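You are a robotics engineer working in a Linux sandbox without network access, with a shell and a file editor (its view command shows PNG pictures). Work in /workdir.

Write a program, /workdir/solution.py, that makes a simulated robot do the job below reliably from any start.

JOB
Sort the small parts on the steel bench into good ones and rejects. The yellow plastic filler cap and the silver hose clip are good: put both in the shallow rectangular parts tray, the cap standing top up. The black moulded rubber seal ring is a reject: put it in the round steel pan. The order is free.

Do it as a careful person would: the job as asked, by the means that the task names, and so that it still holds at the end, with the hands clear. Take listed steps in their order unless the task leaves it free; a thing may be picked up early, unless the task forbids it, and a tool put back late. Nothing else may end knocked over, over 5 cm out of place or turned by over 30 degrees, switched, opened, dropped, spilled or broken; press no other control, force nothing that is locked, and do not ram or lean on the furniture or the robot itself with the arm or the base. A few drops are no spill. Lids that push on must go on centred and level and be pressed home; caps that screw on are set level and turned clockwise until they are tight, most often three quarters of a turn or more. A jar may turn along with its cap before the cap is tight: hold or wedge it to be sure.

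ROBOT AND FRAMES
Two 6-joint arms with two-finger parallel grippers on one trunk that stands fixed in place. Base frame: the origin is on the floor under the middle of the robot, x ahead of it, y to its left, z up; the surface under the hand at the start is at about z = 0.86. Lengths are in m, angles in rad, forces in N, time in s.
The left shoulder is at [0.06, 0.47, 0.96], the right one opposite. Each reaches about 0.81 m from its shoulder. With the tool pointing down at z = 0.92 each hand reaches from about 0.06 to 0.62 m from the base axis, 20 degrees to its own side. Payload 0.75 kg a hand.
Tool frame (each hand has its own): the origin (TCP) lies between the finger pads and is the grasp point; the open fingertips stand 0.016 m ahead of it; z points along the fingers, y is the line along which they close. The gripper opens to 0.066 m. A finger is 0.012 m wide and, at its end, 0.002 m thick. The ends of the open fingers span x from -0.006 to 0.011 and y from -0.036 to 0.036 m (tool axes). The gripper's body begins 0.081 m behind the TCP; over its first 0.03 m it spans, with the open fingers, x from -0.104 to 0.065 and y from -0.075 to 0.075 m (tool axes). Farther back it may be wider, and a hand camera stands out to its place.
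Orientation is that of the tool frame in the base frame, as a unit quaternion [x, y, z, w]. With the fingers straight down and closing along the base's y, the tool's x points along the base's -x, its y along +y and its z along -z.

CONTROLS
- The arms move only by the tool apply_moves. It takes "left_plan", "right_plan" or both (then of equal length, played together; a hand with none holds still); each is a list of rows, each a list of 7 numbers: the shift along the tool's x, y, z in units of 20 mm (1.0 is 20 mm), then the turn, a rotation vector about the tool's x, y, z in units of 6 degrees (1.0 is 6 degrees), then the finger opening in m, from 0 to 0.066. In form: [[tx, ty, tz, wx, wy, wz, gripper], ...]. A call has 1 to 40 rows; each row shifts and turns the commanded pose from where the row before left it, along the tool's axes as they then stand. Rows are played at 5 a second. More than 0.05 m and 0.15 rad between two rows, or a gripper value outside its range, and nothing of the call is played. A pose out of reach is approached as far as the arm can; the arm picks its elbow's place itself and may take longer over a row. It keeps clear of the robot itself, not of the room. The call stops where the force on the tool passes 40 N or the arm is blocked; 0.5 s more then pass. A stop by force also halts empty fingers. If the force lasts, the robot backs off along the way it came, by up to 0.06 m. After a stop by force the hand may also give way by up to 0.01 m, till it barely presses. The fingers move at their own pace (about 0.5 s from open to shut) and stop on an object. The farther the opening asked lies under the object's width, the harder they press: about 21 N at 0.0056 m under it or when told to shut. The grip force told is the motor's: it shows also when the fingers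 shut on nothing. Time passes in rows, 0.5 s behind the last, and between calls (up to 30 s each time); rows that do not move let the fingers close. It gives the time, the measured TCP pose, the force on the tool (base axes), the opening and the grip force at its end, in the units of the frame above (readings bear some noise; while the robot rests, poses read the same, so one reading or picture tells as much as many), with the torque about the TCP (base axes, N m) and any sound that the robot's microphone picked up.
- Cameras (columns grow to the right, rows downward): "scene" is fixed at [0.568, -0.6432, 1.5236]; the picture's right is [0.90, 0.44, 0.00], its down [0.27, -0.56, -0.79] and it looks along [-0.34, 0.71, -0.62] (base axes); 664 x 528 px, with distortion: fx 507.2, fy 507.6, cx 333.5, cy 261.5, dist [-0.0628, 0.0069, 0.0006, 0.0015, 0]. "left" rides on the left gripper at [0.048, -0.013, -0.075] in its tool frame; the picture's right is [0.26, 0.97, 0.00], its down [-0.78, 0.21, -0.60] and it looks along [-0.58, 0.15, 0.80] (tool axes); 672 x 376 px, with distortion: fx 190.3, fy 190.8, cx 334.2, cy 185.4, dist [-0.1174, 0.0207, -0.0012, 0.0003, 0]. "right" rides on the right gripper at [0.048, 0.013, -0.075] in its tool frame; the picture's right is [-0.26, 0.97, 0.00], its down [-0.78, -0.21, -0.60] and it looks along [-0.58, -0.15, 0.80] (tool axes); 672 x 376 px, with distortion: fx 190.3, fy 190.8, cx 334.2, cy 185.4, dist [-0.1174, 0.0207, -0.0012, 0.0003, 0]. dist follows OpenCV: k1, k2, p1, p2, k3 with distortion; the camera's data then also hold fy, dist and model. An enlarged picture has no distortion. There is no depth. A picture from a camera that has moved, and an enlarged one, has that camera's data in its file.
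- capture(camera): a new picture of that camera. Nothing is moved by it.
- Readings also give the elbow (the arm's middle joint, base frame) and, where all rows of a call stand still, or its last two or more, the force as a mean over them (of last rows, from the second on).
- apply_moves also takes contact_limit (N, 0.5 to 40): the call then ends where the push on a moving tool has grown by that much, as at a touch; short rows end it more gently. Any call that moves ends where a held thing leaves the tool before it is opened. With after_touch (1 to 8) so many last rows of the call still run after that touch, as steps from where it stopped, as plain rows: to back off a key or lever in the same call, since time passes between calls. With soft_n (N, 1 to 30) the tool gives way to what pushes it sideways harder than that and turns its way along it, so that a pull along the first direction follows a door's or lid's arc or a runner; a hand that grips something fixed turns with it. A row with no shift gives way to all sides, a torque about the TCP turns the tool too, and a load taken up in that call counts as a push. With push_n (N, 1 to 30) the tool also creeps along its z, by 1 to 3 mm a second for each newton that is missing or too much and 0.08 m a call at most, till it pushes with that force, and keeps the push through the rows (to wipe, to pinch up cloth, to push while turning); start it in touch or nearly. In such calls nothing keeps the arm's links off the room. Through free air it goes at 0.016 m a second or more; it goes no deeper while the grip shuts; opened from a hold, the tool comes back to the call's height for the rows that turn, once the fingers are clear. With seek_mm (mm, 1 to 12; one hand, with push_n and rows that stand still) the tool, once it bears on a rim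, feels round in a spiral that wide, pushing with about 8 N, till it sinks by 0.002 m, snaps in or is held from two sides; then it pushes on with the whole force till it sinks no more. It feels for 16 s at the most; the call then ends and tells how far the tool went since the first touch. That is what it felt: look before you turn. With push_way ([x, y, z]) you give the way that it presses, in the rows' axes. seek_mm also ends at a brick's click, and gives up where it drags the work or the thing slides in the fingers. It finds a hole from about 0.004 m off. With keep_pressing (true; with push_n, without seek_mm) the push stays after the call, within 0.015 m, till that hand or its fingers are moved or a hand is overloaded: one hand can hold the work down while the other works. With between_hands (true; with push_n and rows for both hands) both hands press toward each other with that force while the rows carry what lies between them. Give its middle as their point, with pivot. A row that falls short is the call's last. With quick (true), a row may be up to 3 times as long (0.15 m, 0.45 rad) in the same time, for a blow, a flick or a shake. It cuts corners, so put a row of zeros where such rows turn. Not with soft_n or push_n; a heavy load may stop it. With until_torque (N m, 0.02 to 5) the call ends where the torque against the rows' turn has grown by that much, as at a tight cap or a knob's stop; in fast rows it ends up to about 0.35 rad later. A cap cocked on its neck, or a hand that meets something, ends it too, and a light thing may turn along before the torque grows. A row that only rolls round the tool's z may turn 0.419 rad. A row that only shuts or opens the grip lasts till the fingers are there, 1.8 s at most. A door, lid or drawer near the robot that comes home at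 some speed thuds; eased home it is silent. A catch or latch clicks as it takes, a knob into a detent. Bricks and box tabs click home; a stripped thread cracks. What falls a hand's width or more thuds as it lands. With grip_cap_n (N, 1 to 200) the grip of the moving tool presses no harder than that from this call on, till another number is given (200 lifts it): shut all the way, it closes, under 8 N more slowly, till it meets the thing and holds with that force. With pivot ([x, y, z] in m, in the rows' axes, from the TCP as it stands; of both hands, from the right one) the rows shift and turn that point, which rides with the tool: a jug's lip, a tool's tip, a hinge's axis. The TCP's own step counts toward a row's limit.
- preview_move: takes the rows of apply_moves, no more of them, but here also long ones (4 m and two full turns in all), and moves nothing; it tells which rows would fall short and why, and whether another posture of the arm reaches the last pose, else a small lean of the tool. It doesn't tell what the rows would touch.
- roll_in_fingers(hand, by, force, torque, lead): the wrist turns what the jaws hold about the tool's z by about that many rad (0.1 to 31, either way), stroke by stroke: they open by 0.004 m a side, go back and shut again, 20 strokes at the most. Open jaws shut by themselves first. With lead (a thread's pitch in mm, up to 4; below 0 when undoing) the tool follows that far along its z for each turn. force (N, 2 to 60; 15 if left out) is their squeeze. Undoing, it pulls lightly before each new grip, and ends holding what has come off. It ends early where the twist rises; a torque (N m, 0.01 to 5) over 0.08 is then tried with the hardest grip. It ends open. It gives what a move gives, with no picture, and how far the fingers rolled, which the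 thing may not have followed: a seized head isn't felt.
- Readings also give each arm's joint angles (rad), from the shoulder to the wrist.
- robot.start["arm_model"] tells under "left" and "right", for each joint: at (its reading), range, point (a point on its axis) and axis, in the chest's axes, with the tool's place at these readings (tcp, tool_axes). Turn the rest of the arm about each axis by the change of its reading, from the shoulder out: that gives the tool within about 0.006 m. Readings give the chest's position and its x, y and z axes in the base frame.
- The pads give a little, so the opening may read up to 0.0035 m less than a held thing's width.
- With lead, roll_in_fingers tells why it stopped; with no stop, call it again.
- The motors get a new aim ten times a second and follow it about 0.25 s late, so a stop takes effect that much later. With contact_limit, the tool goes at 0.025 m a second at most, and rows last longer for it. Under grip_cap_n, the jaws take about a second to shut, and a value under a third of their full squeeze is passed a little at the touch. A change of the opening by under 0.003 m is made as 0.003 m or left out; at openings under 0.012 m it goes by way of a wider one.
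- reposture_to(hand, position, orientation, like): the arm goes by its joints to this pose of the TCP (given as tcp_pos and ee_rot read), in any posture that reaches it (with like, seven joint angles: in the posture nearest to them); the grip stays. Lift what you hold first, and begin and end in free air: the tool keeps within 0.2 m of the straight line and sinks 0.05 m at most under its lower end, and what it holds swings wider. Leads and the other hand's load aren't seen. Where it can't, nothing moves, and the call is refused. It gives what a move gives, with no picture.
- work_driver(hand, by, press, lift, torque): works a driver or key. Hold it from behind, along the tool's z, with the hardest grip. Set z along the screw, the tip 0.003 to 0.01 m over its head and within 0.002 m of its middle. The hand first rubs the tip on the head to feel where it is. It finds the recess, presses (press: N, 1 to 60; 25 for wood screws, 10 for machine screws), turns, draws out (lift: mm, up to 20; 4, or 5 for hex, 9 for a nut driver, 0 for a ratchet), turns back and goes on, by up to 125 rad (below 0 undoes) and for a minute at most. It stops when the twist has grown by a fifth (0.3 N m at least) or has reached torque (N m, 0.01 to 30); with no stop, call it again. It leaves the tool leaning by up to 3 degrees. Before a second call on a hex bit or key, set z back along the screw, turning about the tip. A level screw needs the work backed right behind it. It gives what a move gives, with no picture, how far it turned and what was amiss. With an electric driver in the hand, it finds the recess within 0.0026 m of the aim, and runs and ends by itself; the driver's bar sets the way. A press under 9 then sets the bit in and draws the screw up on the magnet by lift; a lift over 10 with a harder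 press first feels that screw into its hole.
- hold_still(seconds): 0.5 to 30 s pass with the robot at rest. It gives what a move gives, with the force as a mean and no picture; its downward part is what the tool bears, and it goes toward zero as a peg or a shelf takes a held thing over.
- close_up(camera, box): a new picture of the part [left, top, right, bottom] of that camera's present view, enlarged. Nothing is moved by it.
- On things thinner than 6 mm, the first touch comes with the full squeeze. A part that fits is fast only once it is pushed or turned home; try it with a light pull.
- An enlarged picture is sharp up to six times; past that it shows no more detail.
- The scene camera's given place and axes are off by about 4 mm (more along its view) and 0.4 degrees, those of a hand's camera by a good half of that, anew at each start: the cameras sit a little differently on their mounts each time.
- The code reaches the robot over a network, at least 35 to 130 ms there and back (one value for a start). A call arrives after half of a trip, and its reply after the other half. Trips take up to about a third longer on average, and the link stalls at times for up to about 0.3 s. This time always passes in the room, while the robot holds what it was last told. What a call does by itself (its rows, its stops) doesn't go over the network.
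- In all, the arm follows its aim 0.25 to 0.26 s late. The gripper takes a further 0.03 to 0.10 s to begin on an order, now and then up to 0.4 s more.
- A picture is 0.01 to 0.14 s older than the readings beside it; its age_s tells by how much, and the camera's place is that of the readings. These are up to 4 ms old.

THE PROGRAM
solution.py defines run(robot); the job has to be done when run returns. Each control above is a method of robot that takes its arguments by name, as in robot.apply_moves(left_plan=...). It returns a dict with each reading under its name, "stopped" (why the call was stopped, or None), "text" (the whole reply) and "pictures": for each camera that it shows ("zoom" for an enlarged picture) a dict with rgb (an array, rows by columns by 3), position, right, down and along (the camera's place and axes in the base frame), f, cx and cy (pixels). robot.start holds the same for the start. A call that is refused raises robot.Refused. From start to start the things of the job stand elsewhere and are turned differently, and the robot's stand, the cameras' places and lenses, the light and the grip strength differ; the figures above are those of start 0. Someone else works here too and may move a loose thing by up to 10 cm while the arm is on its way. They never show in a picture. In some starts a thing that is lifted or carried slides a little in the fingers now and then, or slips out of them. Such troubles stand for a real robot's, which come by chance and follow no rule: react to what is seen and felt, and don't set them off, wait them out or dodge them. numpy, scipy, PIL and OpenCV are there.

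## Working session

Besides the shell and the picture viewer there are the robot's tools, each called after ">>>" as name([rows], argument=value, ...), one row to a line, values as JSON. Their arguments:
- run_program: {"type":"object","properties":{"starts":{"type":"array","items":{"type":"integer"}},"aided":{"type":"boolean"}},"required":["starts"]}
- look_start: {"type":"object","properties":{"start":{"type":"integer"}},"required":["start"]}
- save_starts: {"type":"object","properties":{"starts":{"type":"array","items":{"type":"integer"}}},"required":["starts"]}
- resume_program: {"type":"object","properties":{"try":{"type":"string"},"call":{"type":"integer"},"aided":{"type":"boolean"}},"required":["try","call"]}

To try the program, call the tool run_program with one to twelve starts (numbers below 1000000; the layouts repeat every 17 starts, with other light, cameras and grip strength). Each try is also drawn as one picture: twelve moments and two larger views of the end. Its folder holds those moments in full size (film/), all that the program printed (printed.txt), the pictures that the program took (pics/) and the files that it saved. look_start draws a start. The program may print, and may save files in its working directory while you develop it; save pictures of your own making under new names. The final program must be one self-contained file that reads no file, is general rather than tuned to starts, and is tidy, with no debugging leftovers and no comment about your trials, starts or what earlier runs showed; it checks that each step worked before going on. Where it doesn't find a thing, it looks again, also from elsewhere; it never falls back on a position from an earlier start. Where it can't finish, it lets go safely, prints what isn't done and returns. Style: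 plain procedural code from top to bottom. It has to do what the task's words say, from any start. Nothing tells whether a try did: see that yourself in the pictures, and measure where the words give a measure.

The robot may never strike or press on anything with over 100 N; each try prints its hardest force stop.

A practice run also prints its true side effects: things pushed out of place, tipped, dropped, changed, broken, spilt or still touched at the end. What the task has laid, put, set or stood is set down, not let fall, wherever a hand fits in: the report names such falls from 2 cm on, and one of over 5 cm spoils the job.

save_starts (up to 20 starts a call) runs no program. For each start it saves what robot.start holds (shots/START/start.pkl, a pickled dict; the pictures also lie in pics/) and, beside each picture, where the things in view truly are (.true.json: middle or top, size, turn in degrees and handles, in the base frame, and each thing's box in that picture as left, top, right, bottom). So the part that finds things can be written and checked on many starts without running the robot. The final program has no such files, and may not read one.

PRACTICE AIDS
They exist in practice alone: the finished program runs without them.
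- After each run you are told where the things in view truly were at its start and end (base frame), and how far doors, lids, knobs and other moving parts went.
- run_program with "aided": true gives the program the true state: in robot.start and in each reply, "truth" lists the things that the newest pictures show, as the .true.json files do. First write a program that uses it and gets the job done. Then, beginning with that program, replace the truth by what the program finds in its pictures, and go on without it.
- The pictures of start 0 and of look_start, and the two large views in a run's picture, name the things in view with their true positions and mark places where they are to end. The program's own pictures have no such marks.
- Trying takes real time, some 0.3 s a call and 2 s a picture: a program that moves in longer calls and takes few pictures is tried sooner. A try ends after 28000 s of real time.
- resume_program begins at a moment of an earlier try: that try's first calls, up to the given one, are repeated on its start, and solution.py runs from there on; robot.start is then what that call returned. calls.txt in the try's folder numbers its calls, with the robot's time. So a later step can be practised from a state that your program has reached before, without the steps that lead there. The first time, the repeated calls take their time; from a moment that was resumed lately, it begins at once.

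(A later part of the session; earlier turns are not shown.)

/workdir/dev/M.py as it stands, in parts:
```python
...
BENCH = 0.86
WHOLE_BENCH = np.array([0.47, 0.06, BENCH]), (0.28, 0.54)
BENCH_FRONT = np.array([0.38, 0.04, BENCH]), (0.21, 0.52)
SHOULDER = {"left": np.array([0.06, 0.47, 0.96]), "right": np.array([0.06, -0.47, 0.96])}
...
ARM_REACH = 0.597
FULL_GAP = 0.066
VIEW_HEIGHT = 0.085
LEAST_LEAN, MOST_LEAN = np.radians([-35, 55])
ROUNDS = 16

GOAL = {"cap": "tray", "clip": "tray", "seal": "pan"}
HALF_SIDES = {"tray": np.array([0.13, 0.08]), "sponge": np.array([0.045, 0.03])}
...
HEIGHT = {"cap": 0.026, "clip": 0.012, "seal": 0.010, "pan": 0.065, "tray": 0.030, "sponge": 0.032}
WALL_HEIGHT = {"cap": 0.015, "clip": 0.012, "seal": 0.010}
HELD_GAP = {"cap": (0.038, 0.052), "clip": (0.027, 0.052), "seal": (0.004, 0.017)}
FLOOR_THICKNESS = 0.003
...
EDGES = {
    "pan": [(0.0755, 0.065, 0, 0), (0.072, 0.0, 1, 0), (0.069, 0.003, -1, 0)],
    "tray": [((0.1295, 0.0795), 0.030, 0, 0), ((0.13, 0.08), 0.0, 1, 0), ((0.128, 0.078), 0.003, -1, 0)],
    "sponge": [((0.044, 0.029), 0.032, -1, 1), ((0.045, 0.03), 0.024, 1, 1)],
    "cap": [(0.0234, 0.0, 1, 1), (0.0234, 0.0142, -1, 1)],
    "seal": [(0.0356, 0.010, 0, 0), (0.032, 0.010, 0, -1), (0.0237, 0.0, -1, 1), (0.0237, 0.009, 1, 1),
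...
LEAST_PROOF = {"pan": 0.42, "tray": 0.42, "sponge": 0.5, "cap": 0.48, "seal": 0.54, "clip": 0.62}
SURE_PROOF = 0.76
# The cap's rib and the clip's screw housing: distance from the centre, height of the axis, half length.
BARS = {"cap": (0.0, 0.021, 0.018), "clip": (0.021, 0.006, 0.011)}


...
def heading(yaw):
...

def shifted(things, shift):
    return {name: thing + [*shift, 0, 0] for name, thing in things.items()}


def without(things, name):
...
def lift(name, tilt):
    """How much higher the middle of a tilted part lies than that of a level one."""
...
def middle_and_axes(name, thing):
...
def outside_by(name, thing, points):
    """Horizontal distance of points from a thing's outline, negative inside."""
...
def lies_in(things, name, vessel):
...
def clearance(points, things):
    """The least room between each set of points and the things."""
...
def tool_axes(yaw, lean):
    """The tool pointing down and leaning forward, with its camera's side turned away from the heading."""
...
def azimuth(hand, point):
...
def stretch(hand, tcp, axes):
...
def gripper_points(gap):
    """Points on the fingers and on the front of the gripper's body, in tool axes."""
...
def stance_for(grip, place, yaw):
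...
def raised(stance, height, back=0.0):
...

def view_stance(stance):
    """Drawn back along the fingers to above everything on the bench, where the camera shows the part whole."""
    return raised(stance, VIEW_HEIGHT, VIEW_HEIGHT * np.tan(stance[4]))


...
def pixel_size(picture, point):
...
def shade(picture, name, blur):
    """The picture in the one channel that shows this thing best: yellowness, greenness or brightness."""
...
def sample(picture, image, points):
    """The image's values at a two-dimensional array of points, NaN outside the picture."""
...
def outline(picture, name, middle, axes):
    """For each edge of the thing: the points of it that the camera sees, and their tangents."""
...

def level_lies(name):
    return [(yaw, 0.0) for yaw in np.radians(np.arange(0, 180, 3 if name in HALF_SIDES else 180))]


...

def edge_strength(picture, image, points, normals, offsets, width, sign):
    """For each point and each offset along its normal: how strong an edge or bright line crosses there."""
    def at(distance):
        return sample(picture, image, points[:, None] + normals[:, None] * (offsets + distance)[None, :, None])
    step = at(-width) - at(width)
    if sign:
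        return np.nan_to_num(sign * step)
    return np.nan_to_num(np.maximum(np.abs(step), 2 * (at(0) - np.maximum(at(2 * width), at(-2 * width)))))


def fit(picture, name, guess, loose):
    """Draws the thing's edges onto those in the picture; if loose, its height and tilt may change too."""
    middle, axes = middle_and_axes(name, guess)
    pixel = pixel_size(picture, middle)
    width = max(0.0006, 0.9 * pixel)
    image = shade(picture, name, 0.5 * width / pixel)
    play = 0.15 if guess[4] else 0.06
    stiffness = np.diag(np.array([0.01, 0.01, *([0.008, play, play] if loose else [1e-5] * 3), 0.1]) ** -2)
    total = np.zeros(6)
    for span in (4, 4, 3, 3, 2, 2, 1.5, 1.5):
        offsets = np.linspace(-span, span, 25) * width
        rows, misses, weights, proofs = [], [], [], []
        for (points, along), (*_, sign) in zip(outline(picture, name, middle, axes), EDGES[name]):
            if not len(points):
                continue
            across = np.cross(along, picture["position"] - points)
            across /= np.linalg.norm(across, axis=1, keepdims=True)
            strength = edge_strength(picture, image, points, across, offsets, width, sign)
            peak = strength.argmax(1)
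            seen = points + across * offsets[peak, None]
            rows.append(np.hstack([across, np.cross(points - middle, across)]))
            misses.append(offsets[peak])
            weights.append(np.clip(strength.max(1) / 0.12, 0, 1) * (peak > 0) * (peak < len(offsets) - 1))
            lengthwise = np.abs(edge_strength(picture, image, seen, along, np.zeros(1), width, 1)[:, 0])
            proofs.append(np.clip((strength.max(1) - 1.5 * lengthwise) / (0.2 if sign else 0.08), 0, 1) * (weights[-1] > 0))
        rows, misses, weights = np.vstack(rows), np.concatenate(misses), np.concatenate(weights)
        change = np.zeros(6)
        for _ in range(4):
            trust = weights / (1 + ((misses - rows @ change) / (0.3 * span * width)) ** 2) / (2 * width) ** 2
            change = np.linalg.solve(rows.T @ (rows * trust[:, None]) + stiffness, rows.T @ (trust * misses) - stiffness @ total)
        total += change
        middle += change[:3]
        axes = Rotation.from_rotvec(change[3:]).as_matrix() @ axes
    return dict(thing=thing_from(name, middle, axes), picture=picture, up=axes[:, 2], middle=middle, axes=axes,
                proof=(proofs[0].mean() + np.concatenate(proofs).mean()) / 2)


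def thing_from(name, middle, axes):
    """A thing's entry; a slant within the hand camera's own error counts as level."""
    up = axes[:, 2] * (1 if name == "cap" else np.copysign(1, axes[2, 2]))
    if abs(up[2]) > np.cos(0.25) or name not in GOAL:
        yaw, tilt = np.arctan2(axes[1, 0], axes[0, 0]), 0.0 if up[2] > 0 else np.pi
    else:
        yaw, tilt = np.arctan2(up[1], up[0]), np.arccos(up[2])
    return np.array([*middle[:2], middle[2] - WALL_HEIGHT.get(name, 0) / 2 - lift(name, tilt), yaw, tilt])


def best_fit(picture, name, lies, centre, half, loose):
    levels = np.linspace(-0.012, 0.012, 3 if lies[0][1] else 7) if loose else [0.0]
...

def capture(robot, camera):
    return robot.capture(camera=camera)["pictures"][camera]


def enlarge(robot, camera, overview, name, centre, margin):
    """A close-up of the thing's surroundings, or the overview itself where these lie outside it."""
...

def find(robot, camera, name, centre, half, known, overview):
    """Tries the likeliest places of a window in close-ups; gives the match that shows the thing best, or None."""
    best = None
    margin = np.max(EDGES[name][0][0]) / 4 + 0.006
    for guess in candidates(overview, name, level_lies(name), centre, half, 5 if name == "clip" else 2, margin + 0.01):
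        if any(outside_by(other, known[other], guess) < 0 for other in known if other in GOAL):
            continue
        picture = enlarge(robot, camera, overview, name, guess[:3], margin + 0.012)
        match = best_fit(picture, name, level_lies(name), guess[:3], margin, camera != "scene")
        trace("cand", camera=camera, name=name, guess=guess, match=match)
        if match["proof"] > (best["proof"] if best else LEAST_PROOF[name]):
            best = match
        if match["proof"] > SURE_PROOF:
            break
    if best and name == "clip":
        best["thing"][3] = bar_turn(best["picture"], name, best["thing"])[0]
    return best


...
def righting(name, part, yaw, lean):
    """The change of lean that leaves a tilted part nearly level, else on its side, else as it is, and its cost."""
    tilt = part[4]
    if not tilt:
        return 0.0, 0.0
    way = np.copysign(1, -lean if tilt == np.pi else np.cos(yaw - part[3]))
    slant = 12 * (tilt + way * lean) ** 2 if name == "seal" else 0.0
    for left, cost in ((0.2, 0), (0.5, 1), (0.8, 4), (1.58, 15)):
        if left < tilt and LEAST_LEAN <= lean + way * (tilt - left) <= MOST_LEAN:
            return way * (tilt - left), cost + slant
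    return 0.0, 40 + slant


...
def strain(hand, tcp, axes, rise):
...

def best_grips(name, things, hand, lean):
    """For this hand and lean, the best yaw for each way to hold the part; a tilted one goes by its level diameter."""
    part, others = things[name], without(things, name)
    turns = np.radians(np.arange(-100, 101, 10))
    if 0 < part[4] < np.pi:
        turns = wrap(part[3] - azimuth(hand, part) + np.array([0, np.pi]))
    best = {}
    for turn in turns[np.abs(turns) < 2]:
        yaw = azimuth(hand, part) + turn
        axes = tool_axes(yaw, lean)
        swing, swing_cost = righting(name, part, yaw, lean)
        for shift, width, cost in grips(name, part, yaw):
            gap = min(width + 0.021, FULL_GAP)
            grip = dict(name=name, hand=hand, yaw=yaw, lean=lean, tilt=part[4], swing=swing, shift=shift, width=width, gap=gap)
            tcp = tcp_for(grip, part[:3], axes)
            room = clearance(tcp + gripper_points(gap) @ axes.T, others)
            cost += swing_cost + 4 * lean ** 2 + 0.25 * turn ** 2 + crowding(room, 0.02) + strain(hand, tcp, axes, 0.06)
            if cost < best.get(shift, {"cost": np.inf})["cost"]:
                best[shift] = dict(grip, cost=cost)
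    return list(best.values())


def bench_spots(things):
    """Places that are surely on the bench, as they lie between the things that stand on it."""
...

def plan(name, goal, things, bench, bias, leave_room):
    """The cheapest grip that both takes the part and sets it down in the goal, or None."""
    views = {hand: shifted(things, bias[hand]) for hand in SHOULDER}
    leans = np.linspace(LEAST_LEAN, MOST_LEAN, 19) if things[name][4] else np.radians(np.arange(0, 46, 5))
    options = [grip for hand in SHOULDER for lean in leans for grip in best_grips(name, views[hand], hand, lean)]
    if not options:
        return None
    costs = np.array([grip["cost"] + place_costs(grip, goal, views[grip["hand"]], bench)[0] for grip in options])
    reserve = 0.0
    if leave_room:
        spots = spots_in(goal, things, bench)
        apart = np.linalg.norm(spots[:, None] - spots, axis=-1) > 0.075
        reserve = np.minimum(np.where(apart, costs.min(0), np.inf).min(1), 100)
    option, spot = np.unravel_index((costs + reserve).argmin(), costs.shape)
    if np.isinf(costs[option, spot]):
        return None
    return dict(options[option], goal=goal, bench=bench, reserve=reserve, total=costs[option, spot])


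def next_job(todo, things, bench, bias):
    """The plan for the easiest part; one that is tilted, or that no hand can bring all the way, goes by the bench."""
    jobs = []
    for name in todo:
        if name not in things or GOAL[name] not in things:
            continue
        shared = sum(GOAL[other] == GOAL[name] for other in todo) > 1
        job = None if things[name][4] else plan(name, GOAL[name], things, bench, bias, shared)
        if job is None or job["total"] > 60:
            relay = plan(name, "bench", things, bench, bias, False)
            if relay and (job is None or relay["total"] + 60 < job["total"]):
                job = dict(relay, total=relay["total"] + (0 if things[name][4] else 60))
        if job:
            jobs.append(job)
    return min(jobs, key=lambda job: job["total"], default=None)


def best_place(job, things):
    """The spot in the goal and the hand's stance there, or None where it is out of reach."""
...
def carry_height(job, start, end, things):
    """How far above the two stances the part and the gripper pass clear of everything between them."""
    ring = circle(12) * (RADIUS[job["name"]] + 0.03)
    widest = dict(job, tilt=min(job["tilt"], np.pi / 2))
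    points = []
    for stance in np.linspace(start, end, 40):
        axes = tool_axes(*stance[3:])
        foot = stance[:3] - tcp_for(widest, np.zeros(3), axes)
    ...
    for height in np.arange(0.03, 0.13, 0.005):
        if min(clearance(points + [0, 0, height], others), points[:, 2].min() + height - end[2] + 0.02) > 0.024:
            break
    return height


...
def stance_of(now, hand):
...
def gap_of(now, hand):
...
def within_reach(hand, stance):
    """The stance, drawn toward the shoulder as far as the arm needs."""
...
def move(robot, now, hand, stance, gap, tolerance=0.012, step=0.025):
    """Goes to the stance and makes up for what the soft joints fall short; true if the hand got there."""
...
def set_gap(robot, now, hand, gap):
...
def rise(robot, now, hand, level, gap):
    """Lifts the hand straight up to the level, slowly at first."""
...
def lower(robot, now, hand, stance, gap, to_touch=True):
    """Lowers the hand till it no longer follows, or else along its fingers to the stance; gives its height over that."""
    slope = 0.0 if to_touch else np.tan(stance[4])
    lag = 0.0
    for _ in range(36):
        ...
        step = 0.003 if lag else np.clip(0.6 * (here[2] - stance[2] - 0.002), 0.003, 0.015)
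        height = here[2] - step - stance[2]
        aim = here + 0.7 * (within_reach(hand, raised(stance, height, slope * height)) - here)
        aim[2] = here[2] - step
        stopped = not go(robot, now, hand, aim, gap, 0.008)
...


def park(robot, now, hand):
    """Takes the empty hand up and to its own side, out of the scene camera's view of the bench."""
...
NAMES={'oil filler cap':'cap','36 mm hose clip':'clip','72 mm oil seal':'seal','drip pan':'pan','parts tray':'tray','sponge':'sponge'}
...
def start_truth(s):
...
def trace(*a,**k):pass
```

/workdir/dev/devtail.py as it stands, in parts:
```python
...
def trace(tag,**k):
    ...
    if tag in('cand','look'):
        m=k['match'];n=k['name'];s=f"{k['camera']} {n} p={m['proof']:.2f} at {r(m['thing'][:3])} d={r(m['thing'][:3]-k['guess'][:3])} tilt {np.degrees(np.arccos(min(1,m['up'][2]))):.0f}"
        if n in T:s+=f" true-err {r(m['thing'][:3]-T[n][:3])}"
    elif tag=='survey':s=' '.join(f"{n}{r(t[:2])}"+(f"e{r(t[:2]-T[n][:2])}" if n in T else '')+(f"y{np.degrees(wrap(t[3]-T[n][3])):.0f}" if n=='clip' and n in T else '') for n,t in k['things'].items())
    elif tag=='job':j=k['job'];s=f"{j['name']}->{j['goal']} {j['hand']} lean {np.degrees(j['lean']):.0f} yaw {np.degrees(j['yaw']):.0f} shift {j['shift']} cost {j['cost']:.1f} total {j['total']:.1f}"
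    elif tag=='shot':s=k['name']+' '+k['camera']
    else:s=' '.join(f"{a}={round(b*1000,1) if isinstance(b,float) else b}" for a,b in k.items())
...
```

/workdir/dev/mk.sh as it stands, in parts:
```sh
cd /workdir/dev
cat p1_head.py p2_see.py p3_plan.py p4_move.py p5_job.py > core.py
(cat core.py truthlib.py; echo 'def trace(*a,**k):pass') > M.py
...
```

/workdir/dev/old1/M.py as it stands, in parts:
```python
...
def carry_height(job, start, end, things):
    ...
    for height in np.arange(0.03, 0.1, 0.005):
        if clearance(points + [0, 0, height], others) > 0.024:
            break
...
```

View /tmp/a.png

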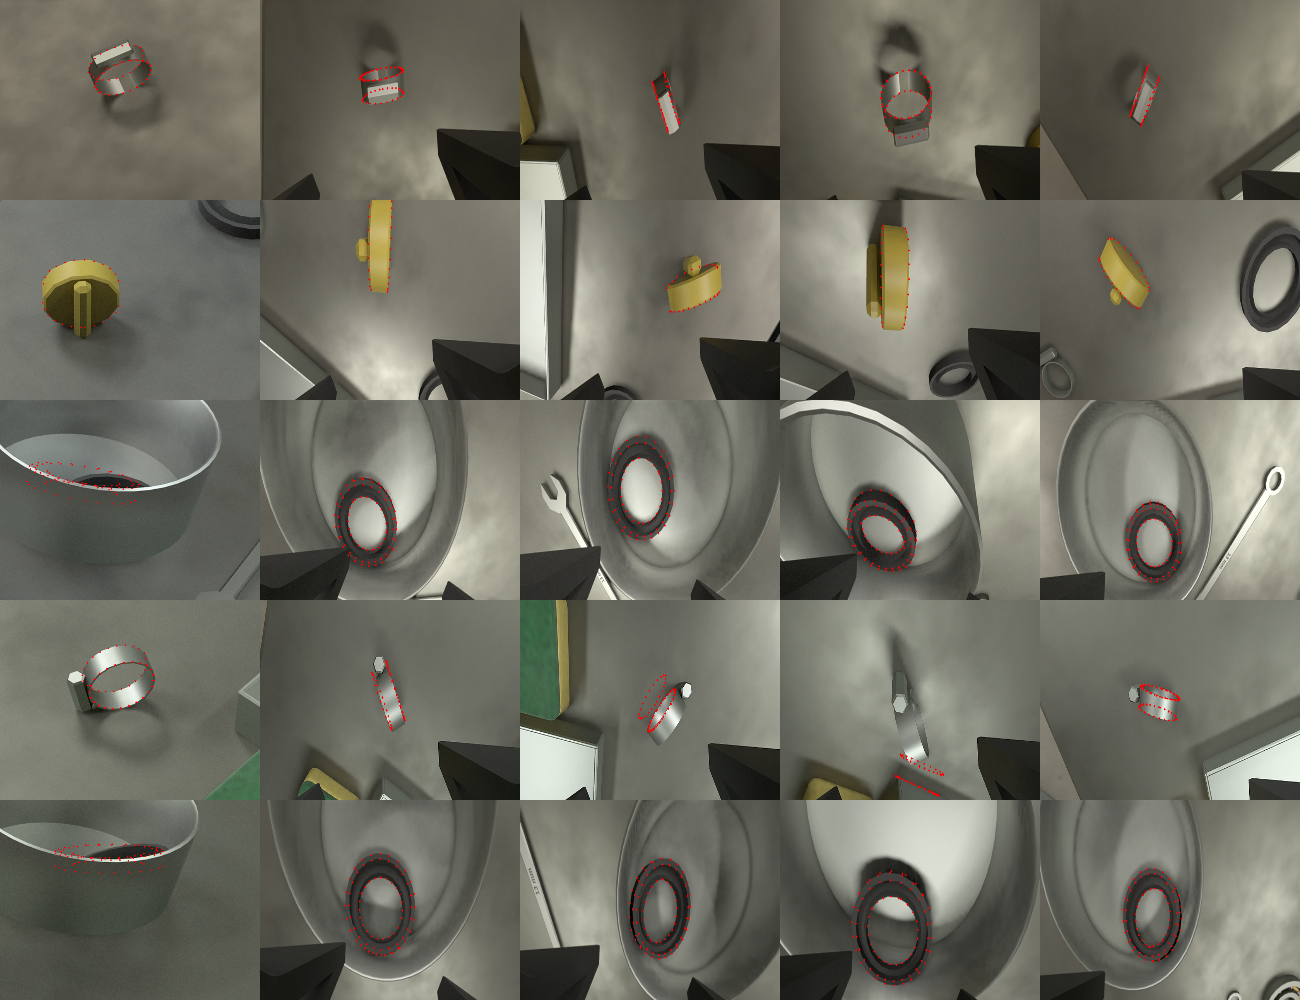

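```bash
cd /workdir/dev
python - <<'E'
def sub(f,a,b,n=1):
    s=open(f).read();assert a in s,(f,a);open(f,'w').write(s.replace(a,b) if n==0 else s.replace(a,b,n))
f='p1_head.py'
sub(f,'ROUNDS = 16','TILTS = np.radians([0, 25, 45, 67, 90])\nROUNDS = 16')
sub(f,'''BARS = {"cap": (0.0, 0.021, 0.018), "clip": (0.021, 0.006, 0.011)}''','''BARS = {"cap": (0.0, 0.021, 0.018), "clip": (0.021, 0.006, 0.011)}
RIB_PROOF = 0.25''')
sub(f,'''def shifted(''','''def unit(vectors):
    return vectors / np.linalg.norm(vectors, axis=-1, keepdims=True)


def shifted(''')
sub(f,'''def view_stance(stance):
    """Drawn back along the fingers to above everything on the bench, where the camera shows the part whole."""
    return raised(stance, VIEW_HEIGHT, VIEW_HEIGHT * np.tan(stance[4]))''','''def drawn_back(stance, height):
    return raised(stance, height, height * np.tan(stance[4]))


def aimed_at(hand, place, back, aside):
    """A stance within reach, at least so far back from a place and to its side, whose fingers point at it."""
    outward = azimuth(hand, place)
    for back in np.arange(back, 0.4, 0.01):
        lean = np.arctan(np.hypot(back, aside) / SEARCH_HEIGHT)
        stance = drawn_back(np.array([*place, outward + np.arctan2(aside, back), lean]), SEARCH_HEIGHT)
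        if stretch(hand, stance[:3], tool_axes(*stance[3:])) < ARM_REACH - 0.01:
            break
    return stance''')
sub(f,'VIEW_HEIGHT = 0.085\n','VIEW_HEIGHT = 0.085\nSEARCH_HEIGHT = 0.17\n')

f='p3_plan.py'
sub(f,'if min(clearance(points + [0, 0, height], others), points[:, 2].min() + height - end[2] + 0.02) > 0.024:','if clearance(points + [0, 0, height], others) > 0.024:')
sub(f,'''    slant = 12 * (tilt + way * lean) ** 2 if name == "seal" else 0.0
''','''    edge_on = 8 * max(1 - abs(np.cos(tilt + way * (lean + 0.3))) / 0.3, 0)
    slant = edge_on + (12 * (tilt + way * lean) ** 2 if name == "seal" else 0.0)
''')
sub(f,'def best_grips(name, things, hand, lean):','def best_grips(name, things, hand, lean, failed):')
sub(f,'''strain(hand, tcp, axes, 0.06)
''','''strain(hand, tcp, axes, 0.06)
            cost += sum(old["name"] == name and old["hand"] == hand and abs(old["yaw"] - yaw) < 0.4 for old in failed)
''')
sub(f,'def plan(name, goal, things, bench, bias, leave_room):','def plan(name, goal, things, bench, bias, failed, leave_room):')
sub(f,'views[hand], hand, lean)]','views[hand], hand, lean, failed)]')
sub(f,'def next_job(todo, things, bench, bias):','def next_job(todo, things, bench, bias, failed):')
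sub(f,'things, bench, bias, shared)','things, bench, bias, failed, shared)')
sub(f,'things, bench, bias, False)','things, bench, bias, failed, False)')
sub(f,'''                job = dict(relay, total=relay["total"] + (0 if things[name][4] else 60))
        if job:
            jobs.append(job)
    return min(jobs, key=lambda job: job["total"], default=None)''','''                job = relay
        if job:
            jobs.append(job)
    setbacks = [old["name"] for old in failed]
    return min(jobs, key=lambda job: (setbacks.count(job["name"]) // 3, job["total"]), default=None)''')

f='p2_see.py'
s=open(f).read()
i=s.index('def level_lies(');j=s.index('def edge_strength(')
s=s[:i]+'''def lies_at(name, tilt):
    """The (yaw, tilt) pairs in which the thing's edges look different at this tilt."""
    yaws = np.arange(0, 180, 3) if name in HALF_SIDES else np.arange(0, 360, 15) if tilt else [0]
    return [(yaw, tilt) for yaw in np.radians(yaws)]


def edge_scores(picture, name, lies, centre, counts, cell):
    """For each lie: how well the thing's edges match at each cell of a grid on the level surface round the centre."""
    ray = (picture["position"] - centre) / (picture["position"] - centre)[2]
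    spread = 1.25 + 2 * np.linalg.norm(ray[:2]) * any(tilt for _, tilt in lies)
    pad = int(spread * np.max(EDGES[name][0][0]) / cell) + 2
    xs, ys = [c + cell * np.arange(-count - pad, count + pad + 1) for c, count in zip(centre, counts)]
    image = shade(picture, name, 0.5 * cell / pixel_size(picture, centre))
    levels = [centre + [0, 0, height] for _, height, _, _ in EDGES[name]]
    fields = []
    for level in levels:
        grid = np.stack(np.broadcast_arrays(xs[None], ys[:, None], level[2]), -1)
        gy, gx = np.nan_to_num(np.gradient(sample(picture, image, grid)))
        field = cv2.GaussianBlur(np.dstack([gy * gy - gx * gx, -2 * gx * gy, gx * gx + gy * gy]), (0, 0), 1.0)
        fields.append(field[..., :2] / (field[..., 2:] + 0.025 ** 2))
    for lie in lies:
        score = 0
        edges = outline(picture, name, *middle_and_axes(name, np.array([*centre, *lie])))
        for field, level, (points, tangents) in zip(fields, levels, edges):
            points, tangents = (v - v[:, 2:] * ray for v in (points - level, tangents))
            cols, rows = np.clip(np.round(points[:, :2] / cell).astype(int).T + pad, 0, 2 * pad)
            doubled = 2 * np.arctan2(tangents[:, 1], tangents[:, 0])
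            for k, weights in enumerate([np.cos(doubled), np.sin(doubled)]):
                kernel = np.zeros((2 * pad + 1, 2 * pad + 1), np.float32)
                np.add.at(kernel, (rows, cols), weights)
                score = score + cv2.filter2D(field[..., k], -1, kernel)
        yield score[pad:-pad, pad:-pad]


def candidates(pictures, name, lies, centre, half, count, apart):
    """[x, y, z, yaw, tilt, score] where the thing matches best in a window; several views may differ a little."""
    finest, slack = (0.0006, 1) if len(pictures) == 1 else (0.001, 15)
    cell = max(np.max(EDGES[name][0][0]) / 45, 0.5 * pixel_size(pictures[0], centre), finest)
    counts = [int(h / cell) for h in half]
    xs, ys = [c + cell * np.arange(-count, count + 1) for c, count in zip(centre, counts)]
    best, best_lie = np.full((len(ys), len(xs)), -np.inf), np.zeros((len(ys), len(xs), 2))
    for lie, *maps in zip(lies, *(edge_scores(picture, name, lies, centre, counts, cell) for picture in pictures)):
        score = sum(cv2.dilate(one, np.ones((slack, slack), np.uint8)) for one in maps)
        best_lie[score > best] = lie
        best = np.maximum(best, score)
    found = []
    for _ in range(count):
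        row, col = np.unravel_index(best.argmax(), best.shape)
        found.append(np.array([xs[col], ys[row], centre[2], *best_lie[row, col], best[row, col]]))
        best[np.hypot(xs[None] - xs[col], ys[:, None] - ys[row]) < apart] = -np.inf
    return found


'''+s[j:]
s=s.replace('''            across = np.cross(along, picture["position"] - points)
            across /= np.linalg.norm(across, axis=1, keepdims=True)
''','''            across = unit(np.cross(along, picture["position"] - points))
''')
i=s.index('    return dict(thing=thing_from(');j=s.index('def capture(')
s=s[:i]+'''    return dict(thing=thing_from(name, middle, axes), middle=middle, axes=axes, picture=picture,
                facing=axes[:, 2] @ unit(picture["position"] - middle),
                proof=(proofs[0].mean() + np.concatenate(proofs).mean()) / 2)


def best_fit(picture, name, lies, centre, half, loose):
    levels = np.linspace(-0.012, 0.012, 7) if loose else [0.0]
    apart = np.max(EDGES[name][0][0]) / 8
    guesses = [guess for level in levels
               for guess in candidates([picture], name, lies, centre + [0, 0, level], (half, half), 4, apart)]
    guesses.sort(key=lambda guess: -guess[5])
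    return max((fit(picture, name, guess, loose) for guess in guesses[:4]), key=lambda match: match["proof"])


def bar_turn(name, match):
    """The turn about the part's axis at which its six-sided bar shows on the camera's side, and how clearly."""
    distance, height, half = BARS[name]
    picture, middle, axes = match["picture"], match["middle"], match["axes"]
    up = np.copysign(1, match["facing"]) * axes[:, 2]
    width = max(0.0005, 0.9 * pixel_size(picture, middle))
    image = shade(picture, None, 0.5 * width / pixel_size(picture, middle))
    corners = np.radians([0, 60, 120] if distance else [0, 60, 120, 180])
    turns = np.radians(np.arange(0, 360, 3))
    scores = []
    for turn in turns:
        out, along = axes @ heading(turn), axes @ heading(turn + np.pi / 2)
        line = middle + out * distance + up * (height - WALL_HEIGHT[name] / 2) + np.linspace(-0.85, 0.85, 12)[:, None] * half * along
        points = np.vstack([line + 0.0053 * (np.cos(c) * out + np.sin(c) * up) for c in corners])
        across = unit(np.cross(along, picture["position"] - points))
        step = edge_strength(picture, image, points, across, np.linspace(-1.5, 1.5, 7) * width, width, 1)
        scores.append(np.abs(np.clip(step / 0.12, -1, 1).reshape(len(corners), 12, -1).mean(1)).max(1).mean())
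    scores = (np.roll(scores, 1) + scores + np.roll(scores, -1)) / 3
    return turns[scores.argmax()], scores.max()


def read_off(name, matches):
    """The thing as these views of it show it, with the side of the cap's rib and the way of the clip's housing."""
    best = max(matches, key=lambda match: match["proof"] * min(abs(match["facing"]), 0.5))
    axes = best["axes"]
    if name == "cap" and sum(match["facing"] * (bar_turn(name, match)[1] - RIB_PROOF) for match in matches) < 0:
        axes = axes @ np.diag([1, -1, -1])
    if name == "clip":
        axes = axes @ Rotation.from_euler("z", bar_turn(name, best)[0]).as_matrix()
    return thing_from(name, best["middle"], axes)


'''+s[j:]
s=s.replace('def fit(picture','''def thing_from(name, middle, axes):
    """A thing's entry; a slant within the hand camera's own error counts as level."""
    up = axes[:, 2] * (1 if name == "cap" else np.copysign(1, axes[2, 2]))
    if abs(up[2]) > np.cos(0.25) or name not in GOAL:
        yaw, tilt = np.arctan2(axes[1, 0], axes[0, 0]), 0.0 if up[2] > 0 else np.pi
    else:
        yaw, tilt = np.arctan2(up[1], up[0]), np.arccos(up[2])
    return np.array([*middle[:2], middle[2] - WALL_HEIGHT.get(name, 0) / 2 - lift(name, tilt), yaw, tilt])


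def fit(picture''')
i=s.index('def find(')
s=s[:i]+'''def find(robot, overview, name, centre, half, known):
    """Tries the likeliest places of a window in close-ups of the scene; gives the best match, or None."""
    best, lies = None, lies_at(name, 0.0)
    margin = np.max(EDGES[name][0][0]) / 4 + 0.006
    for guess in candidates([overview], name, lies, centre, half, 5 if name == "clip" else 2, margin + 0.01):
        if on_other_part(name, guess, known):
            continue
        picture = enlarge(robot, "scene", overview, name, guess[:3], margin + 0.012)
        match = best_fit(picture, name, lies, guess[:3], margin, False)
        trace("cand", camera="scene", name=name, guess=guess, match=match)
        if match["proof"] > (best["proof"] if best else LEAST_PROOF[name]):
            best = match
        if match["proof"] > SURE_PROOF:
            break
    return best


def on_other_part(name, place, known):
    return any(outside_by(other, known[other], place) < 0 for other in known if other in GOAL and other != name)


def examine(pictures, name, centre, half):
    """The thing, lying in whatever way fits these views best, and the proof of it."""
    options = [[best_fit(picture, name, [guess[3:5]], guess[:3], 0.016, True) for picture in pictures]
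               for tilt in (TILTS if name in GOAL else [0.0])
               for guess in candidates(pictures, name, lies_at(name, tilt), centre, (half, half), 2, 0.025)]
    proofs = [np.mean([match["proof"] for match in matches]) for matches in options]
    trace("examine", name=name, centre=centre, options=options, proofs=proofs)
    return read_off(name, options[np.argmax(proofs)]), max(proofs)


def new_place(robot, vessel, thing):
    """Where the vessel stands if the scene camera shows it better elsewhere than where it stood, else None."""
    overview = capture(robot, "scene")
    old = fit(overview, vessel, thing, False)
    guesses = candidates([overview], vessel, lies_at(vessel, 0.0), thing[:3], (0.12, 0.12), 6, 0.015)
    new = max((fit(overview, vessel, guess, False) for guess in guesses), key=lambda match: match["proof"])
    trace("look", camera="scene", name=vessel, guess=thing, match=old)
    trace("look", camera="scene", name=vessel, guess=thing, match=new)
    if new["proof"] > max(old["proof"] + 0.1, 0.35):
        return new["thing"]
    return None


def look(robot, hand, name, expected, half):
    """The thing as the hand's camera shows it, or None unless it lies about where and how it is expected."""
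    picture = capture(robot, hand)
    if name in GOAL:
        picture = enlarge(robot, hand, picture, name, expected[:3], half + lift(name, expected[4]))
    match = best_fit(picture, name, [expected[3:5]], expected[:3], half, True)
    trace("look", camera=hand, name=name, guess=expected, match=match)
    thing = match["thing"] if expected[4] else read_off(name, [match])
    if match["proof"] > LEAST_PROOF[name] * (0.8 if expected[4] else 1) and abs(thing[4] - expected[4]) < 0.35:
        return thing
    return None
'''
open(f,'w').write(s)
f='p4_move.py'
sub(f,'''    slope = 0.0 if to_touch else np.tan(stance[4])
''','')
sub(f,'''        height = here[2] - step - stance[2]
        aim = here + 0.7 * (within_reach(hand, raised(stance, height, slope * height)) - here)
''','''        line = (raised if to_touch else drawn_back)(stance, here[2] - step - stance[2])
        aim = here + 0.7 * (within_reach(hand, line) - here)
''')
E
cat > p5_job.py <<'E'


# ---------------------------------------------------------------- the job

def search_by_hand(robot, now, name, things, last):
    """Looks for a thing from three sides at one place after another, the nearest to its last place first."""
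    places = [np.array([x, y, BENCH]) for x in (0.25, 0.38, 0.51) for y in np.arange(-0.39, 0.53, 0.13)]
    if name in GOAL and "tray" in things:
        places += [things["tray"][:3] + along * heading(things["tray"][3]) for along in (-0.06, 0.06)]
    places.sort(key=lambda place: np.linalg.norm(place - last))
    places[:0] = [last] + [things["pan"][:3]] * (name == "seal" and "pan" in things)
    hand, best, best_proof = None, None, LEAST_PROOF[name]
    for count, place in enumerate(places):
        nearer = "left" if place[1] > 0 else "right"
        if hand not in (None, nearer):
            park(robot, now, hand)
        hand = nearer
        pictures = []
        for back, aside in ((0.0, 0.04), (0.05, 0.0), (0.0, -0.04)):
            move(robot, now, hand, aimed_at(hand, place, back, aside), FULL_GAP, 0.02, 0.035)
            pictures.append(enlarge(robot, hand, capture(robot, hand), name, place, 0.1))
        thing, proof = examine(pictures, name, place, 0.075)
        if proof > best_proof and not on_other_part(name, thing, things):
            best, best_proof = np.array([*thing[:2], BENCH, *thing[3:]]), proof
        if best_proof > SURE_PROOF - 0.03 * count and best is not None:
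            break
    park(robot, now, hand)
    return best


def survey(robot, now, earlier, set_down, failed):
    """Where the things are now. What the scene camera leaves in doubt is looked at with a hand's camera."""
    for hand in SHOULDER:
        park(robot, now, hand)
    overview = capture(robot, "scene")
    things, sure = {}, set()
    for name in EDGES:
        windows = [BENCH_FRONT if name in GOAL else WHOLE_BENCH]
        if name in GOAL and "tray" in things:
            inside = things["tray"][:3] + [0, 0, FLOOR_THICKNESS], (0.12, 0.12)
            windows.insert(0 if name in set_down and GOAL[name] == "tray" else 1, inside)
        match = next(filter(None, (find(robot, overview, name, *window, things) for window in windows)), None)
        if match and (match["proof"] > SURE_PROOF or name not in set_down):
            things[name] = read_off(name, [match])
            clear = match["proof"] > SURE_PROOF and not things[name][4]
            if name not in GOAL or clear and sum(job["name"] == name for job in failed) % 3 != 2:
                sure.add(name)
        elif name in set_down or name in earlier and name not in GOAL:
            things[name] = earlier[name]
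            if name not in GOAL or set_down[name] and lies_in(things, name, GOAL[name]):
                sure.add(name)
    for name in ("pan", "tray", *GOAL):
        if name not in sure:
            last = things.pop(name, earlier.get(name, BENCH_FRONT[0]))
            thing = search_by_hand(robot, now, name, things, np.array([*last[:2], BENCH]))
            trace("found", name=name, thing=thing)
            if thing is not None:
                things[name] = thing
    for name in GOAL:
        if lies_in(things, name, "tray") or lies_in(things, name, "pan"):
            things[name][2] = BENCH + FLOOR_THICKNESS
    return things


def holds(now, job):
    least, most = HELD_GAP[job["name"]]
    return least < gap_of(now, job["hand"]) < most


def pick_up(robot, now, job, things, bias):
    """Homes in on the part with the hand's camera and grips it; false if it isn't there or isn't held."""
    name, hand, gap, tilt = job["name"], job["hand"], job["gap"], job["tilt"]
    expected = shifted(things, bias[hand])[name]
    if not move(robot, now, hand, drawn_back(stance_for(job, expected, job["yaw"]), VIEW_HEIGHT), gap, 0.012, 0.03):
        return False
    part = look(robot, hand, name, expected, 0.035)
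    if part is None:
        return False
    bias[hand] = part[:3] - things[name][:3]
    stance = stance_for(job, part, job["yaw"])
    if np.linalg.norm(part[:2] - expected[:2]) > 0.022 or np.linalg.norm(within_reach(hand, stance) - stance) > 0.003:
        return False
    hover = (drawn_back if tilt else raised)(stance, HEIGHT[name] + 0.012 + lift(name, tilt) / 2)
    if not move(robot, now, hand, hover, gap, 0.007, 0.02):
        return False
    part = look(robot, hand, name, part, 0.012)
    if part is None:
        return False
    bias[hand] = part[:3] - things[name][:3]
    above = lower(robot, now, hand, stance_for(job, part, job["yaw"]), gap, not tilt)
    trace("touch", above=above)
    if above > WALL_HEIGHT[name] - 0.002:
        return False
    set_gap(robot, now, hand, 0.0)
    trace("grip", gap=gap_of(now, hand))
    return holds(now, job)


def carry(robot, now, job, stance, things):
    """Lifts the part and brings it over the stance; false if it didn't get there."""
    hand, start = job["hand"], stance_of(now, job["hand"])
    start[2] = stance[2]
    above = raised(stance, carry_height(job, start, stance, things))
    rise(robot, now, hand, above[2], 0.0)
    return holds(now, job) and move(robot, now, hand, above, 0.0, 0.009, 0.02) and holds(now, job)


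def carry_to_goal(robot, now, job, things, bias):
    seen = shifted(things, bias[job["hand"]])
    place = best_place(job, seen)
    return place if place and carry(robot, now, job, place[1], seen) else None


def bring_over(robot, now, job, things, bias):
    """Carries the part over its goal and follows that if it has been moved; gives the spot and stance, or None."""
    hand, goal = job["hand"], job["goal"]
    place = carry_to_goal(robot, now, job, things, bias)
    moved = new_place(robot, goal, things[goal]) if place and goal != "bench" else None
    if moved is not None:
        load = {name: things[name] for name in GOAL if lies_in(things, name, goal)}
        things.update(shifted(load, [*(moved - things[goal])[:2], 0]), **{goal: moved})
        place = carry_to_goal(robot, now, job, things, bias)
    pan = look(robot, hand, goal, shifted(things, bias[hand])[goal], 0.04) if place and goal == "pan" else None
    if pan is not None:
        bias[hand] = pan[:3] - things[goal][:3]
        place = carry_to_goal(robot, now, job, things, bias)
    return place


def let_go(robot, now, hand):
    gap = min(gap_of(now, hand) + 0.014, FULL_GAP)
    set_gap(robot, now, hand, gap)
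    rise(robot, now, hand, BENCH + 0.016 + VIEW_HEIGHT, gap)


def put_down(robot, now, job, things, bias):
    """Sets the held part down in its goal and gives the spot; where that fails, it goes back where it lay."""
    hand = job["hand"]
    origin = stance_of(now, hand)
    place = bring_over(robot, now, job, things, bias)
    if place:
        above = lower(robot, now, hand, place[1], 0.0)
        trace("set", above=above, gap=gap_of(now, hand))
        if above < (0.03 if job["goal"] == "bench" else 0.016) and holds(now, job):
            let_go(robot, now, hand)
            move(robot, now, hand, drawn_back(place[1], VIEW_HEIGHT), FULL_GAP, 0.015)
            return place[0]
    trace("failed", held=holds(now, job))
    if holds(now, job) and carry(robot, now, job, origin, shifted(things, bias[hand])):
        lower(robot, now, hand, origin, 0.0)
    let_go(robot, now, hand)
    return None


def sort_parts(robot, now, todo):
    """Moves one part after another and keeps the list of those that are still to be done up to date."""
    bias = {hand: np.zeros(3) for hand in SHOULDER}
    things, set_down, failed, bench = {}, {}, [], None
    for remaining in range(ROUNDS, -1, -1):
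        things = survey(robot, now, things, set_down, failed)
        trace("survey", things=things)
        todo[:] = [name for name in GOAL if name not in set_down or not lies_in(things, name, GOAL[name]) or things[name][4]]
        if bench is None and things:
            bench = bench_spots(things)
        job = next_job(todo, things, bench, bias, failed) if remaining else None
        if job is None:
            return
        trace("job", job=job)
        name, hand = job["name"], job["hand"]
        set_down.pop(name, None)
        if pick_up(robot, now, job, things, bias):
            spot = put_down(robot, now, job, things, bias)
        else:
            trace("nopick")
            let_go(robot, now, hand)
            spot = None
        if spot is None:
            failed.append(job)
            continue
        expected = np.array([*spot, 0.0, 0.0])
        part = look(robot, hand, name, expected, 0.025) if job["goal"] != "bench" else None
        things[name] = (expected if part is None else part) - [*bias[hand], 0, 0]
        set_down[name] = part is not None


def run(robot):
    now, todo = dict(robot.start), list(GOAL)
    try:
        sort_parts(robot, now, todo)
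    except robot.Refused as refusal:
        print(f"Stopping, as the robot refused a call: {refusal}")
        for hand in SHOULDER:
            stance = stance_of(now, hand)
            if 0.003 < gap_of(now, hand) < 0.052:
                lower(robot, now, hand, raised(stance, BENCH + 0.016 - stance[2]), 0.0)
            let_go(robot, now, hand)
    for name in todo:
        print(f"Not done: the {name} is not set down in the {GOAL[name]}.")
    if not todo:
        print("Done: the cap and the clip are in the tray, the seal is in the pan.")
E
python - <<'E'
s=open('/workdir/dev/devtail.py').read()
s=s.replace("m['up'][2]","m['axes'][2,2]")
s=s.replace("    elif tag=='shot'","    elif tag=='examine':i=int(np.argmax(k['proofs']));s=k['name']+' '+' '.join('%.2f'%p for p in k['proofs'])+' | '+' '.join(f\"{m['proof']:.2f}{r(m['thing'][:3])}y{np.degrees(m['thing'][3]):.0f}t{np.degrees(m['thing'][4]):.0f}\"+(f\"rib{bar_turn('cap',m)[1]:.2f}f{m['facing']:.2f}\" if k['name']=='cap' else '') for m in k['options'][i])\n    elif tag=='found':t=k['thing'];s=k['name']+' '+('None' if t is None else f\"{r(t[:2])}y{np.degrees(t[3]):.0f}t{np.degrees(t[4]):.0f}\")+' true '+str([(x['centre'],x['tilt']) for x in _S['raw'] if NAMES.get(x['name'])==k['name'] and 'tilt' in x])\n    elif tag=='shot'")
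s=s.replace("lean {np.degrees(j['lean']):.0f} yaw","lean {np.degrees(j['lean']):.0f}{'%+.0f'%np.degrees(j['swing']) if j['tilt'] else ''} yaw")
open('/workdir/dev/devtail.py','w').write(s)
E
sh mk.sh
cat > t_plan2.py <<'E'
from M import *
import time
for s in range(17):
    T=start_truth(s);bias={h:np.zeros(3) for h in SHOULDER};o=f'{s:2d}';t0=time.time();B=bench_spots(T)
    for r in range(4):
        todo=[n for n in GOAL if not lies_in(T,n,GOAL[n])]
        if not todo:break
        j=next_job(todo,T,B,bias,[]);spot,st=best_place(j,T);s0=stance_for(j,T[j['name']],j['yaw']);ax=tool_axes(*st[3:])
        room=clearance(st[:3]+gripper_points(j['width']+0.012)@ax.T,without(T,j['name']))
        o+=f" | {j['name']} {j['hand'][0]} {np.degrees(j['lean']):2.0f} c{j['total']:4.1f} room{room*1000:3.0f} h{carry_height(j,s0,st,T)*1000:.0f}"
        T[j['name']]=np.array([*spot,T[j['name']][3]+st[3]-j['yaw'],0])
    print(o,'%.1fs'%(time.time()-t0))
E
python t_plan2.py
cat > t_plan3.py <<'E'
from M import *
import time
rng=np.random.default_rng(0)
for s in range(17):
    T0=start_truth(s);bias={h:np.zeros(3) for h in SHOULDER};o=f'{s:2d}';t0=time.time();B=bench_spots(T0)
    for name,tilt,where in(('cap',180,0),('cap',155,1),('cap',90,0),('cap',90,1),('seal',50,2)):
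        T=dict(T0);yaw=rng.uniform(-3.14,3.14)
        p=[T['cap'][:3]+rng.uniform(-.03,.03,3)*[1,1,0],T['tray'][:3]+[-0.03,rng.uniform(-.07,.07),.003],T['pan'][:3]-0.04*heading(yaw)+[0,0,.003]][where]
        T[name]=np.array([*p,yaw,np.radians(tilt)])
        j=next_job([name],T,B,bias,[])
        if not j:o+=' | NONE';continue
        spot,st=best_place(j,T)
        o+=f" | {tilt}{'btp'[where]} {j['hand'][0]}{np.degrees(j['lean']):3.0f}{np.degrees(j['swing']):+3.0f} c{j['total']:3.0f} {spot[0]:.2f},{spot[1]:.2f}"
    print(o,'%.0fs'%(time.time()-t0))
E
python t_plan3.py
```

```text
 0 | clip r 10 c 0.3 room 25 h60 | seal l  5 c 0.9 room 18 h90 | cap r 20 c 1.0 room 21 h55 3.2s
 1 | seal l  0 c 0.9 room 16 h90 | cap l 30 c 2.3 room 17 h55 | clip r 35 c 3.7 room 17 h60 1.7s
 2 | cap l 10 c 0.6 room 22 h55 | seal l  0 c 0.9 room 18 h90 | clip l 30 c 1.7 room 20 h60 2.1s
 3 | cap r  0 c 0.0 room 27 h55 | clip r  5 c 0.4 room 23 h55 | seal l 15 c 1.8 room 13 h90 4.6s
 4 | seal l  0 c 0.9 room 17 h90 | cap r 35 c 5.1 room  9 h55 | clip r 45 c 5.8 room 10 h60 1.6s
 5 | seal l  0 c 0.9 room 18 h90 | cap l 20 c 1.5 room 19 h55 | clip l 35 c 2.8 room 16 h55 2.4s
 6 | cap r  0 c 0.0 room 27 h55 | clip r  5 c 0.5 room 23 h60 | seal l 15 c 2.6 room 13 h90 3.6s
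 7 | seal l  5 c 0.9 room 18 h90 | cap r 35 c 5.1 room  9 h55 | clip r 45 c 5.8 room 10 h60 1.6s
 8 | seal l  5 c 1.1 room 18 h90 | clip r 25 c 2.3 room 17 h55 | cap r 35 c 3.7 room 18 h55 2.0s
 9 | clip r 10 c 0.3 room 25 h60 | seal l  0 c 0.9 room 18 h90 | cap r 20 c 1.0 room 21 h55 3.4s
10 | seal l  0 c 0.9 room 19 h90 | cap l 20 c 1.5 room 19 h55 | clip l 35 c 2.9 room 16 h60 2.2s
11 | clip r 10 c 0.3 room 25 h55 | seal l  0 c 0.9 room 17 h90 | cap r 20 c 1.0 room 21 h55 3.3s
12 | cap r 10 c 0.4 room 24 h55 | seal l  5 c 0.9 room 17 h90 | clip r 25 c 1.5 room 23 h55 3.4s
13 | clip l 10 c 0.5 room 24 h55 | seal l  0 c 0.9 room 16 h90 | cap l 20 c 1.2 room 21 h55 2.9s
14 | cap l 10 c 0.6 room 22 h55 | seal l  0 c 0.9 room 18 h90 | clip l 35 c 3.1 room 18 h60 3.0s
15 | cap r  5 c 0.1 room 26 h55 | clip r 10 c 1.2 room 21 h55 | seal l 15 c 2.6 room 13 h90 3.5s
16 | clip r 10 c 0.3 room 25 h55 | seal l  5 c 0.9 room 17 h90 | cap r 25 c 1.3 room 20 h55 3.1s
 0 | 180b r-35+89 c 17 0.33,-0.10 | 155t l 30-64 c 22 0.40,0.10 | 90b r-35+79 c  2 0.33,-0.10 | 90t r 15-44 c  6 0.34,-0.12 | 50p l 35-39 c 22 0.34,0.04 3s
 1 | 180b r 55-89 c 20 0.39,-0.04 | 155t r 55 +0 c 75 0.39,-0.02 | 90b r 45-79 c  4 0.39,-0.04 | 90t r 40 +0 c 44 0.39,-0.02 | 50p l 35-39 c 22 0.39,0.13 3s
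 2 | 180b l-35+89 c 17 0.40,0.07 | 155t r 45-64 c 50 0.46,-0.06 | 90b l  5+44 c  4 0.40,0.07 | 90t r 55 +0 c 73 0.38,0.07 | 50p l-35+39 c 26 0.35,0.27 4s
 3 | 180b r-35+89 c 17 0.36,-0.25 | 155t r-10+64 c 18 0.36,-0.25 | 90b r-35+79 c  2 0.36,-0.25 | 90t r-35+79 c  4 0.36,-0.25 | 50p l 35-39 c 22 0.30,-0.03 5s
 4 | 180b r-35+89 c 19 0.43,-0.05 | 155t r 50 +0 c 78 0.43,-0.05 | 90b r 10+44 c  4 0.43,-0.05 | 90t r 35 +0 c 43 0.45,-0.05 | 50p l-35+39 c 26 0.41,0.10 3s
 5 | 180b l-35+89 c 17 0.38,0.05 | 155t r 50 +0 c 61 0.34,0.06 | 90b l  5+44 c  4 0.38,0.05 | 90t l 45 +0 c 46 0.38,0.07 | 50p l 35-39 c 22 0.33,0.20 3s
 6 | 180b r-35+89 c 17 0.41,0.07 | 155t r-10+64 c 17 0.41,0.07 | 90b r 30-61 c  3 0.34,-0.20 | 90t r 30-61 c  4 0.34,-0.20 | 50p l-35+39 c 26 0.34,0.02 5s
 7 | 180b r 55-89 c 19 0.44,-0.09 | 155t l 45-64 c 45 0.46,0.16 | 90b r 30-61 c  3 0.44,-0.09 | 90t r 55-79 c 37 0.44,-0.09 | 50p l-35+39 c 26 0.43,0.11 2s
 8 | 180b r-35+89 c 17 0.45,-0.17 | 155t r 35 +0 c 65 0.45,-0.17 | 90b r 30-61 c  3 0.45,-0.17 | 90t l 55 +0 c 76 0.45,-0.08 | 50p l 35-39 c 22 0.40,0.06 2s
 9 | 180b r-35+89 c 17 0.33,-0.08 | 155t r -5 +0 c 45 0.33,-0.08 | 90b r  5+44 c  4 0.33,-0.08 | 90t r 20-44 c  7 0.35,-0.13 | 50p l 35-39 c 23 0.35,0.05 4s
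10 | 180b l-35+89 c 17 0.38,0.05 | 155t l 20 +0 c 42 0.38,0.05 | 90b l 30-61 c  2 0.43,0.31 | 90t l 40 +0 c 45 0.38,0.05 | 50p l 35-39 c 22 0.40,0.22 4s
11 | 180b r-35+89 c 17 0.32,-0.08 | 155t r 25 +0 c 42 0.35,-0.10 | 90b l 30-61 c  2 0.36,0.18 | 90t r 20 +0 c 44 0.35,-0.10 | 50p l-35+39 c 26 0.35,0.15 5s
12 | 180b r-35+89 c 17 0.36,-0.18 | 155t r 25 +0 c 43 0.36,-0.11 | 90b r 30-61 c  3 0.36,-0.11 | 90t r 30-61 c  5 0.36,-0.11 | 50p l 35-39 c 23 0.28,0.01 5s
13 | 180b l-35+89 c 19 0.38,0.19 | 155t l 30-64 c 19 0.37,0.22 | 90b l 30-61 c  5 0.37,0.22 | 90t l 30-61 c  4 0.37,0.22 | 50p l 35-39 c 22 0.29,0.18 4s
14 | 180b l-35+89 c 17 0.34,0.03 | 155t l 15 +0 c 67 0.34,0.03 | 90b l 30-61 c  2 0.42,0.31 | 90t l 30-61 c  5 0.42,0.31 | 50p l-35+39 c 26 0.34,0.22 5s
15 | 180b r-35+89 c 16 0.41,0.08 | 155t r 30-64 c 19 0.33,-0.18 | 90b r-35+79 c  2 0.41,0.08 | 90t r 10+44 c  7 0.41,0.08 | 50p l 35-39 c 22 0.32,0.03 5s
16 | 180b r-35+89 c 17 0.33,-0.12 | 155t r 30-64 c 17 0.34,-0.14 | 90b r 30-61 c  4 0.33,-0.12 | 90t r 10+44 c  8 0.33,-0.12 | 50p l-35+39 c 26 0.33,0.06 5s
```

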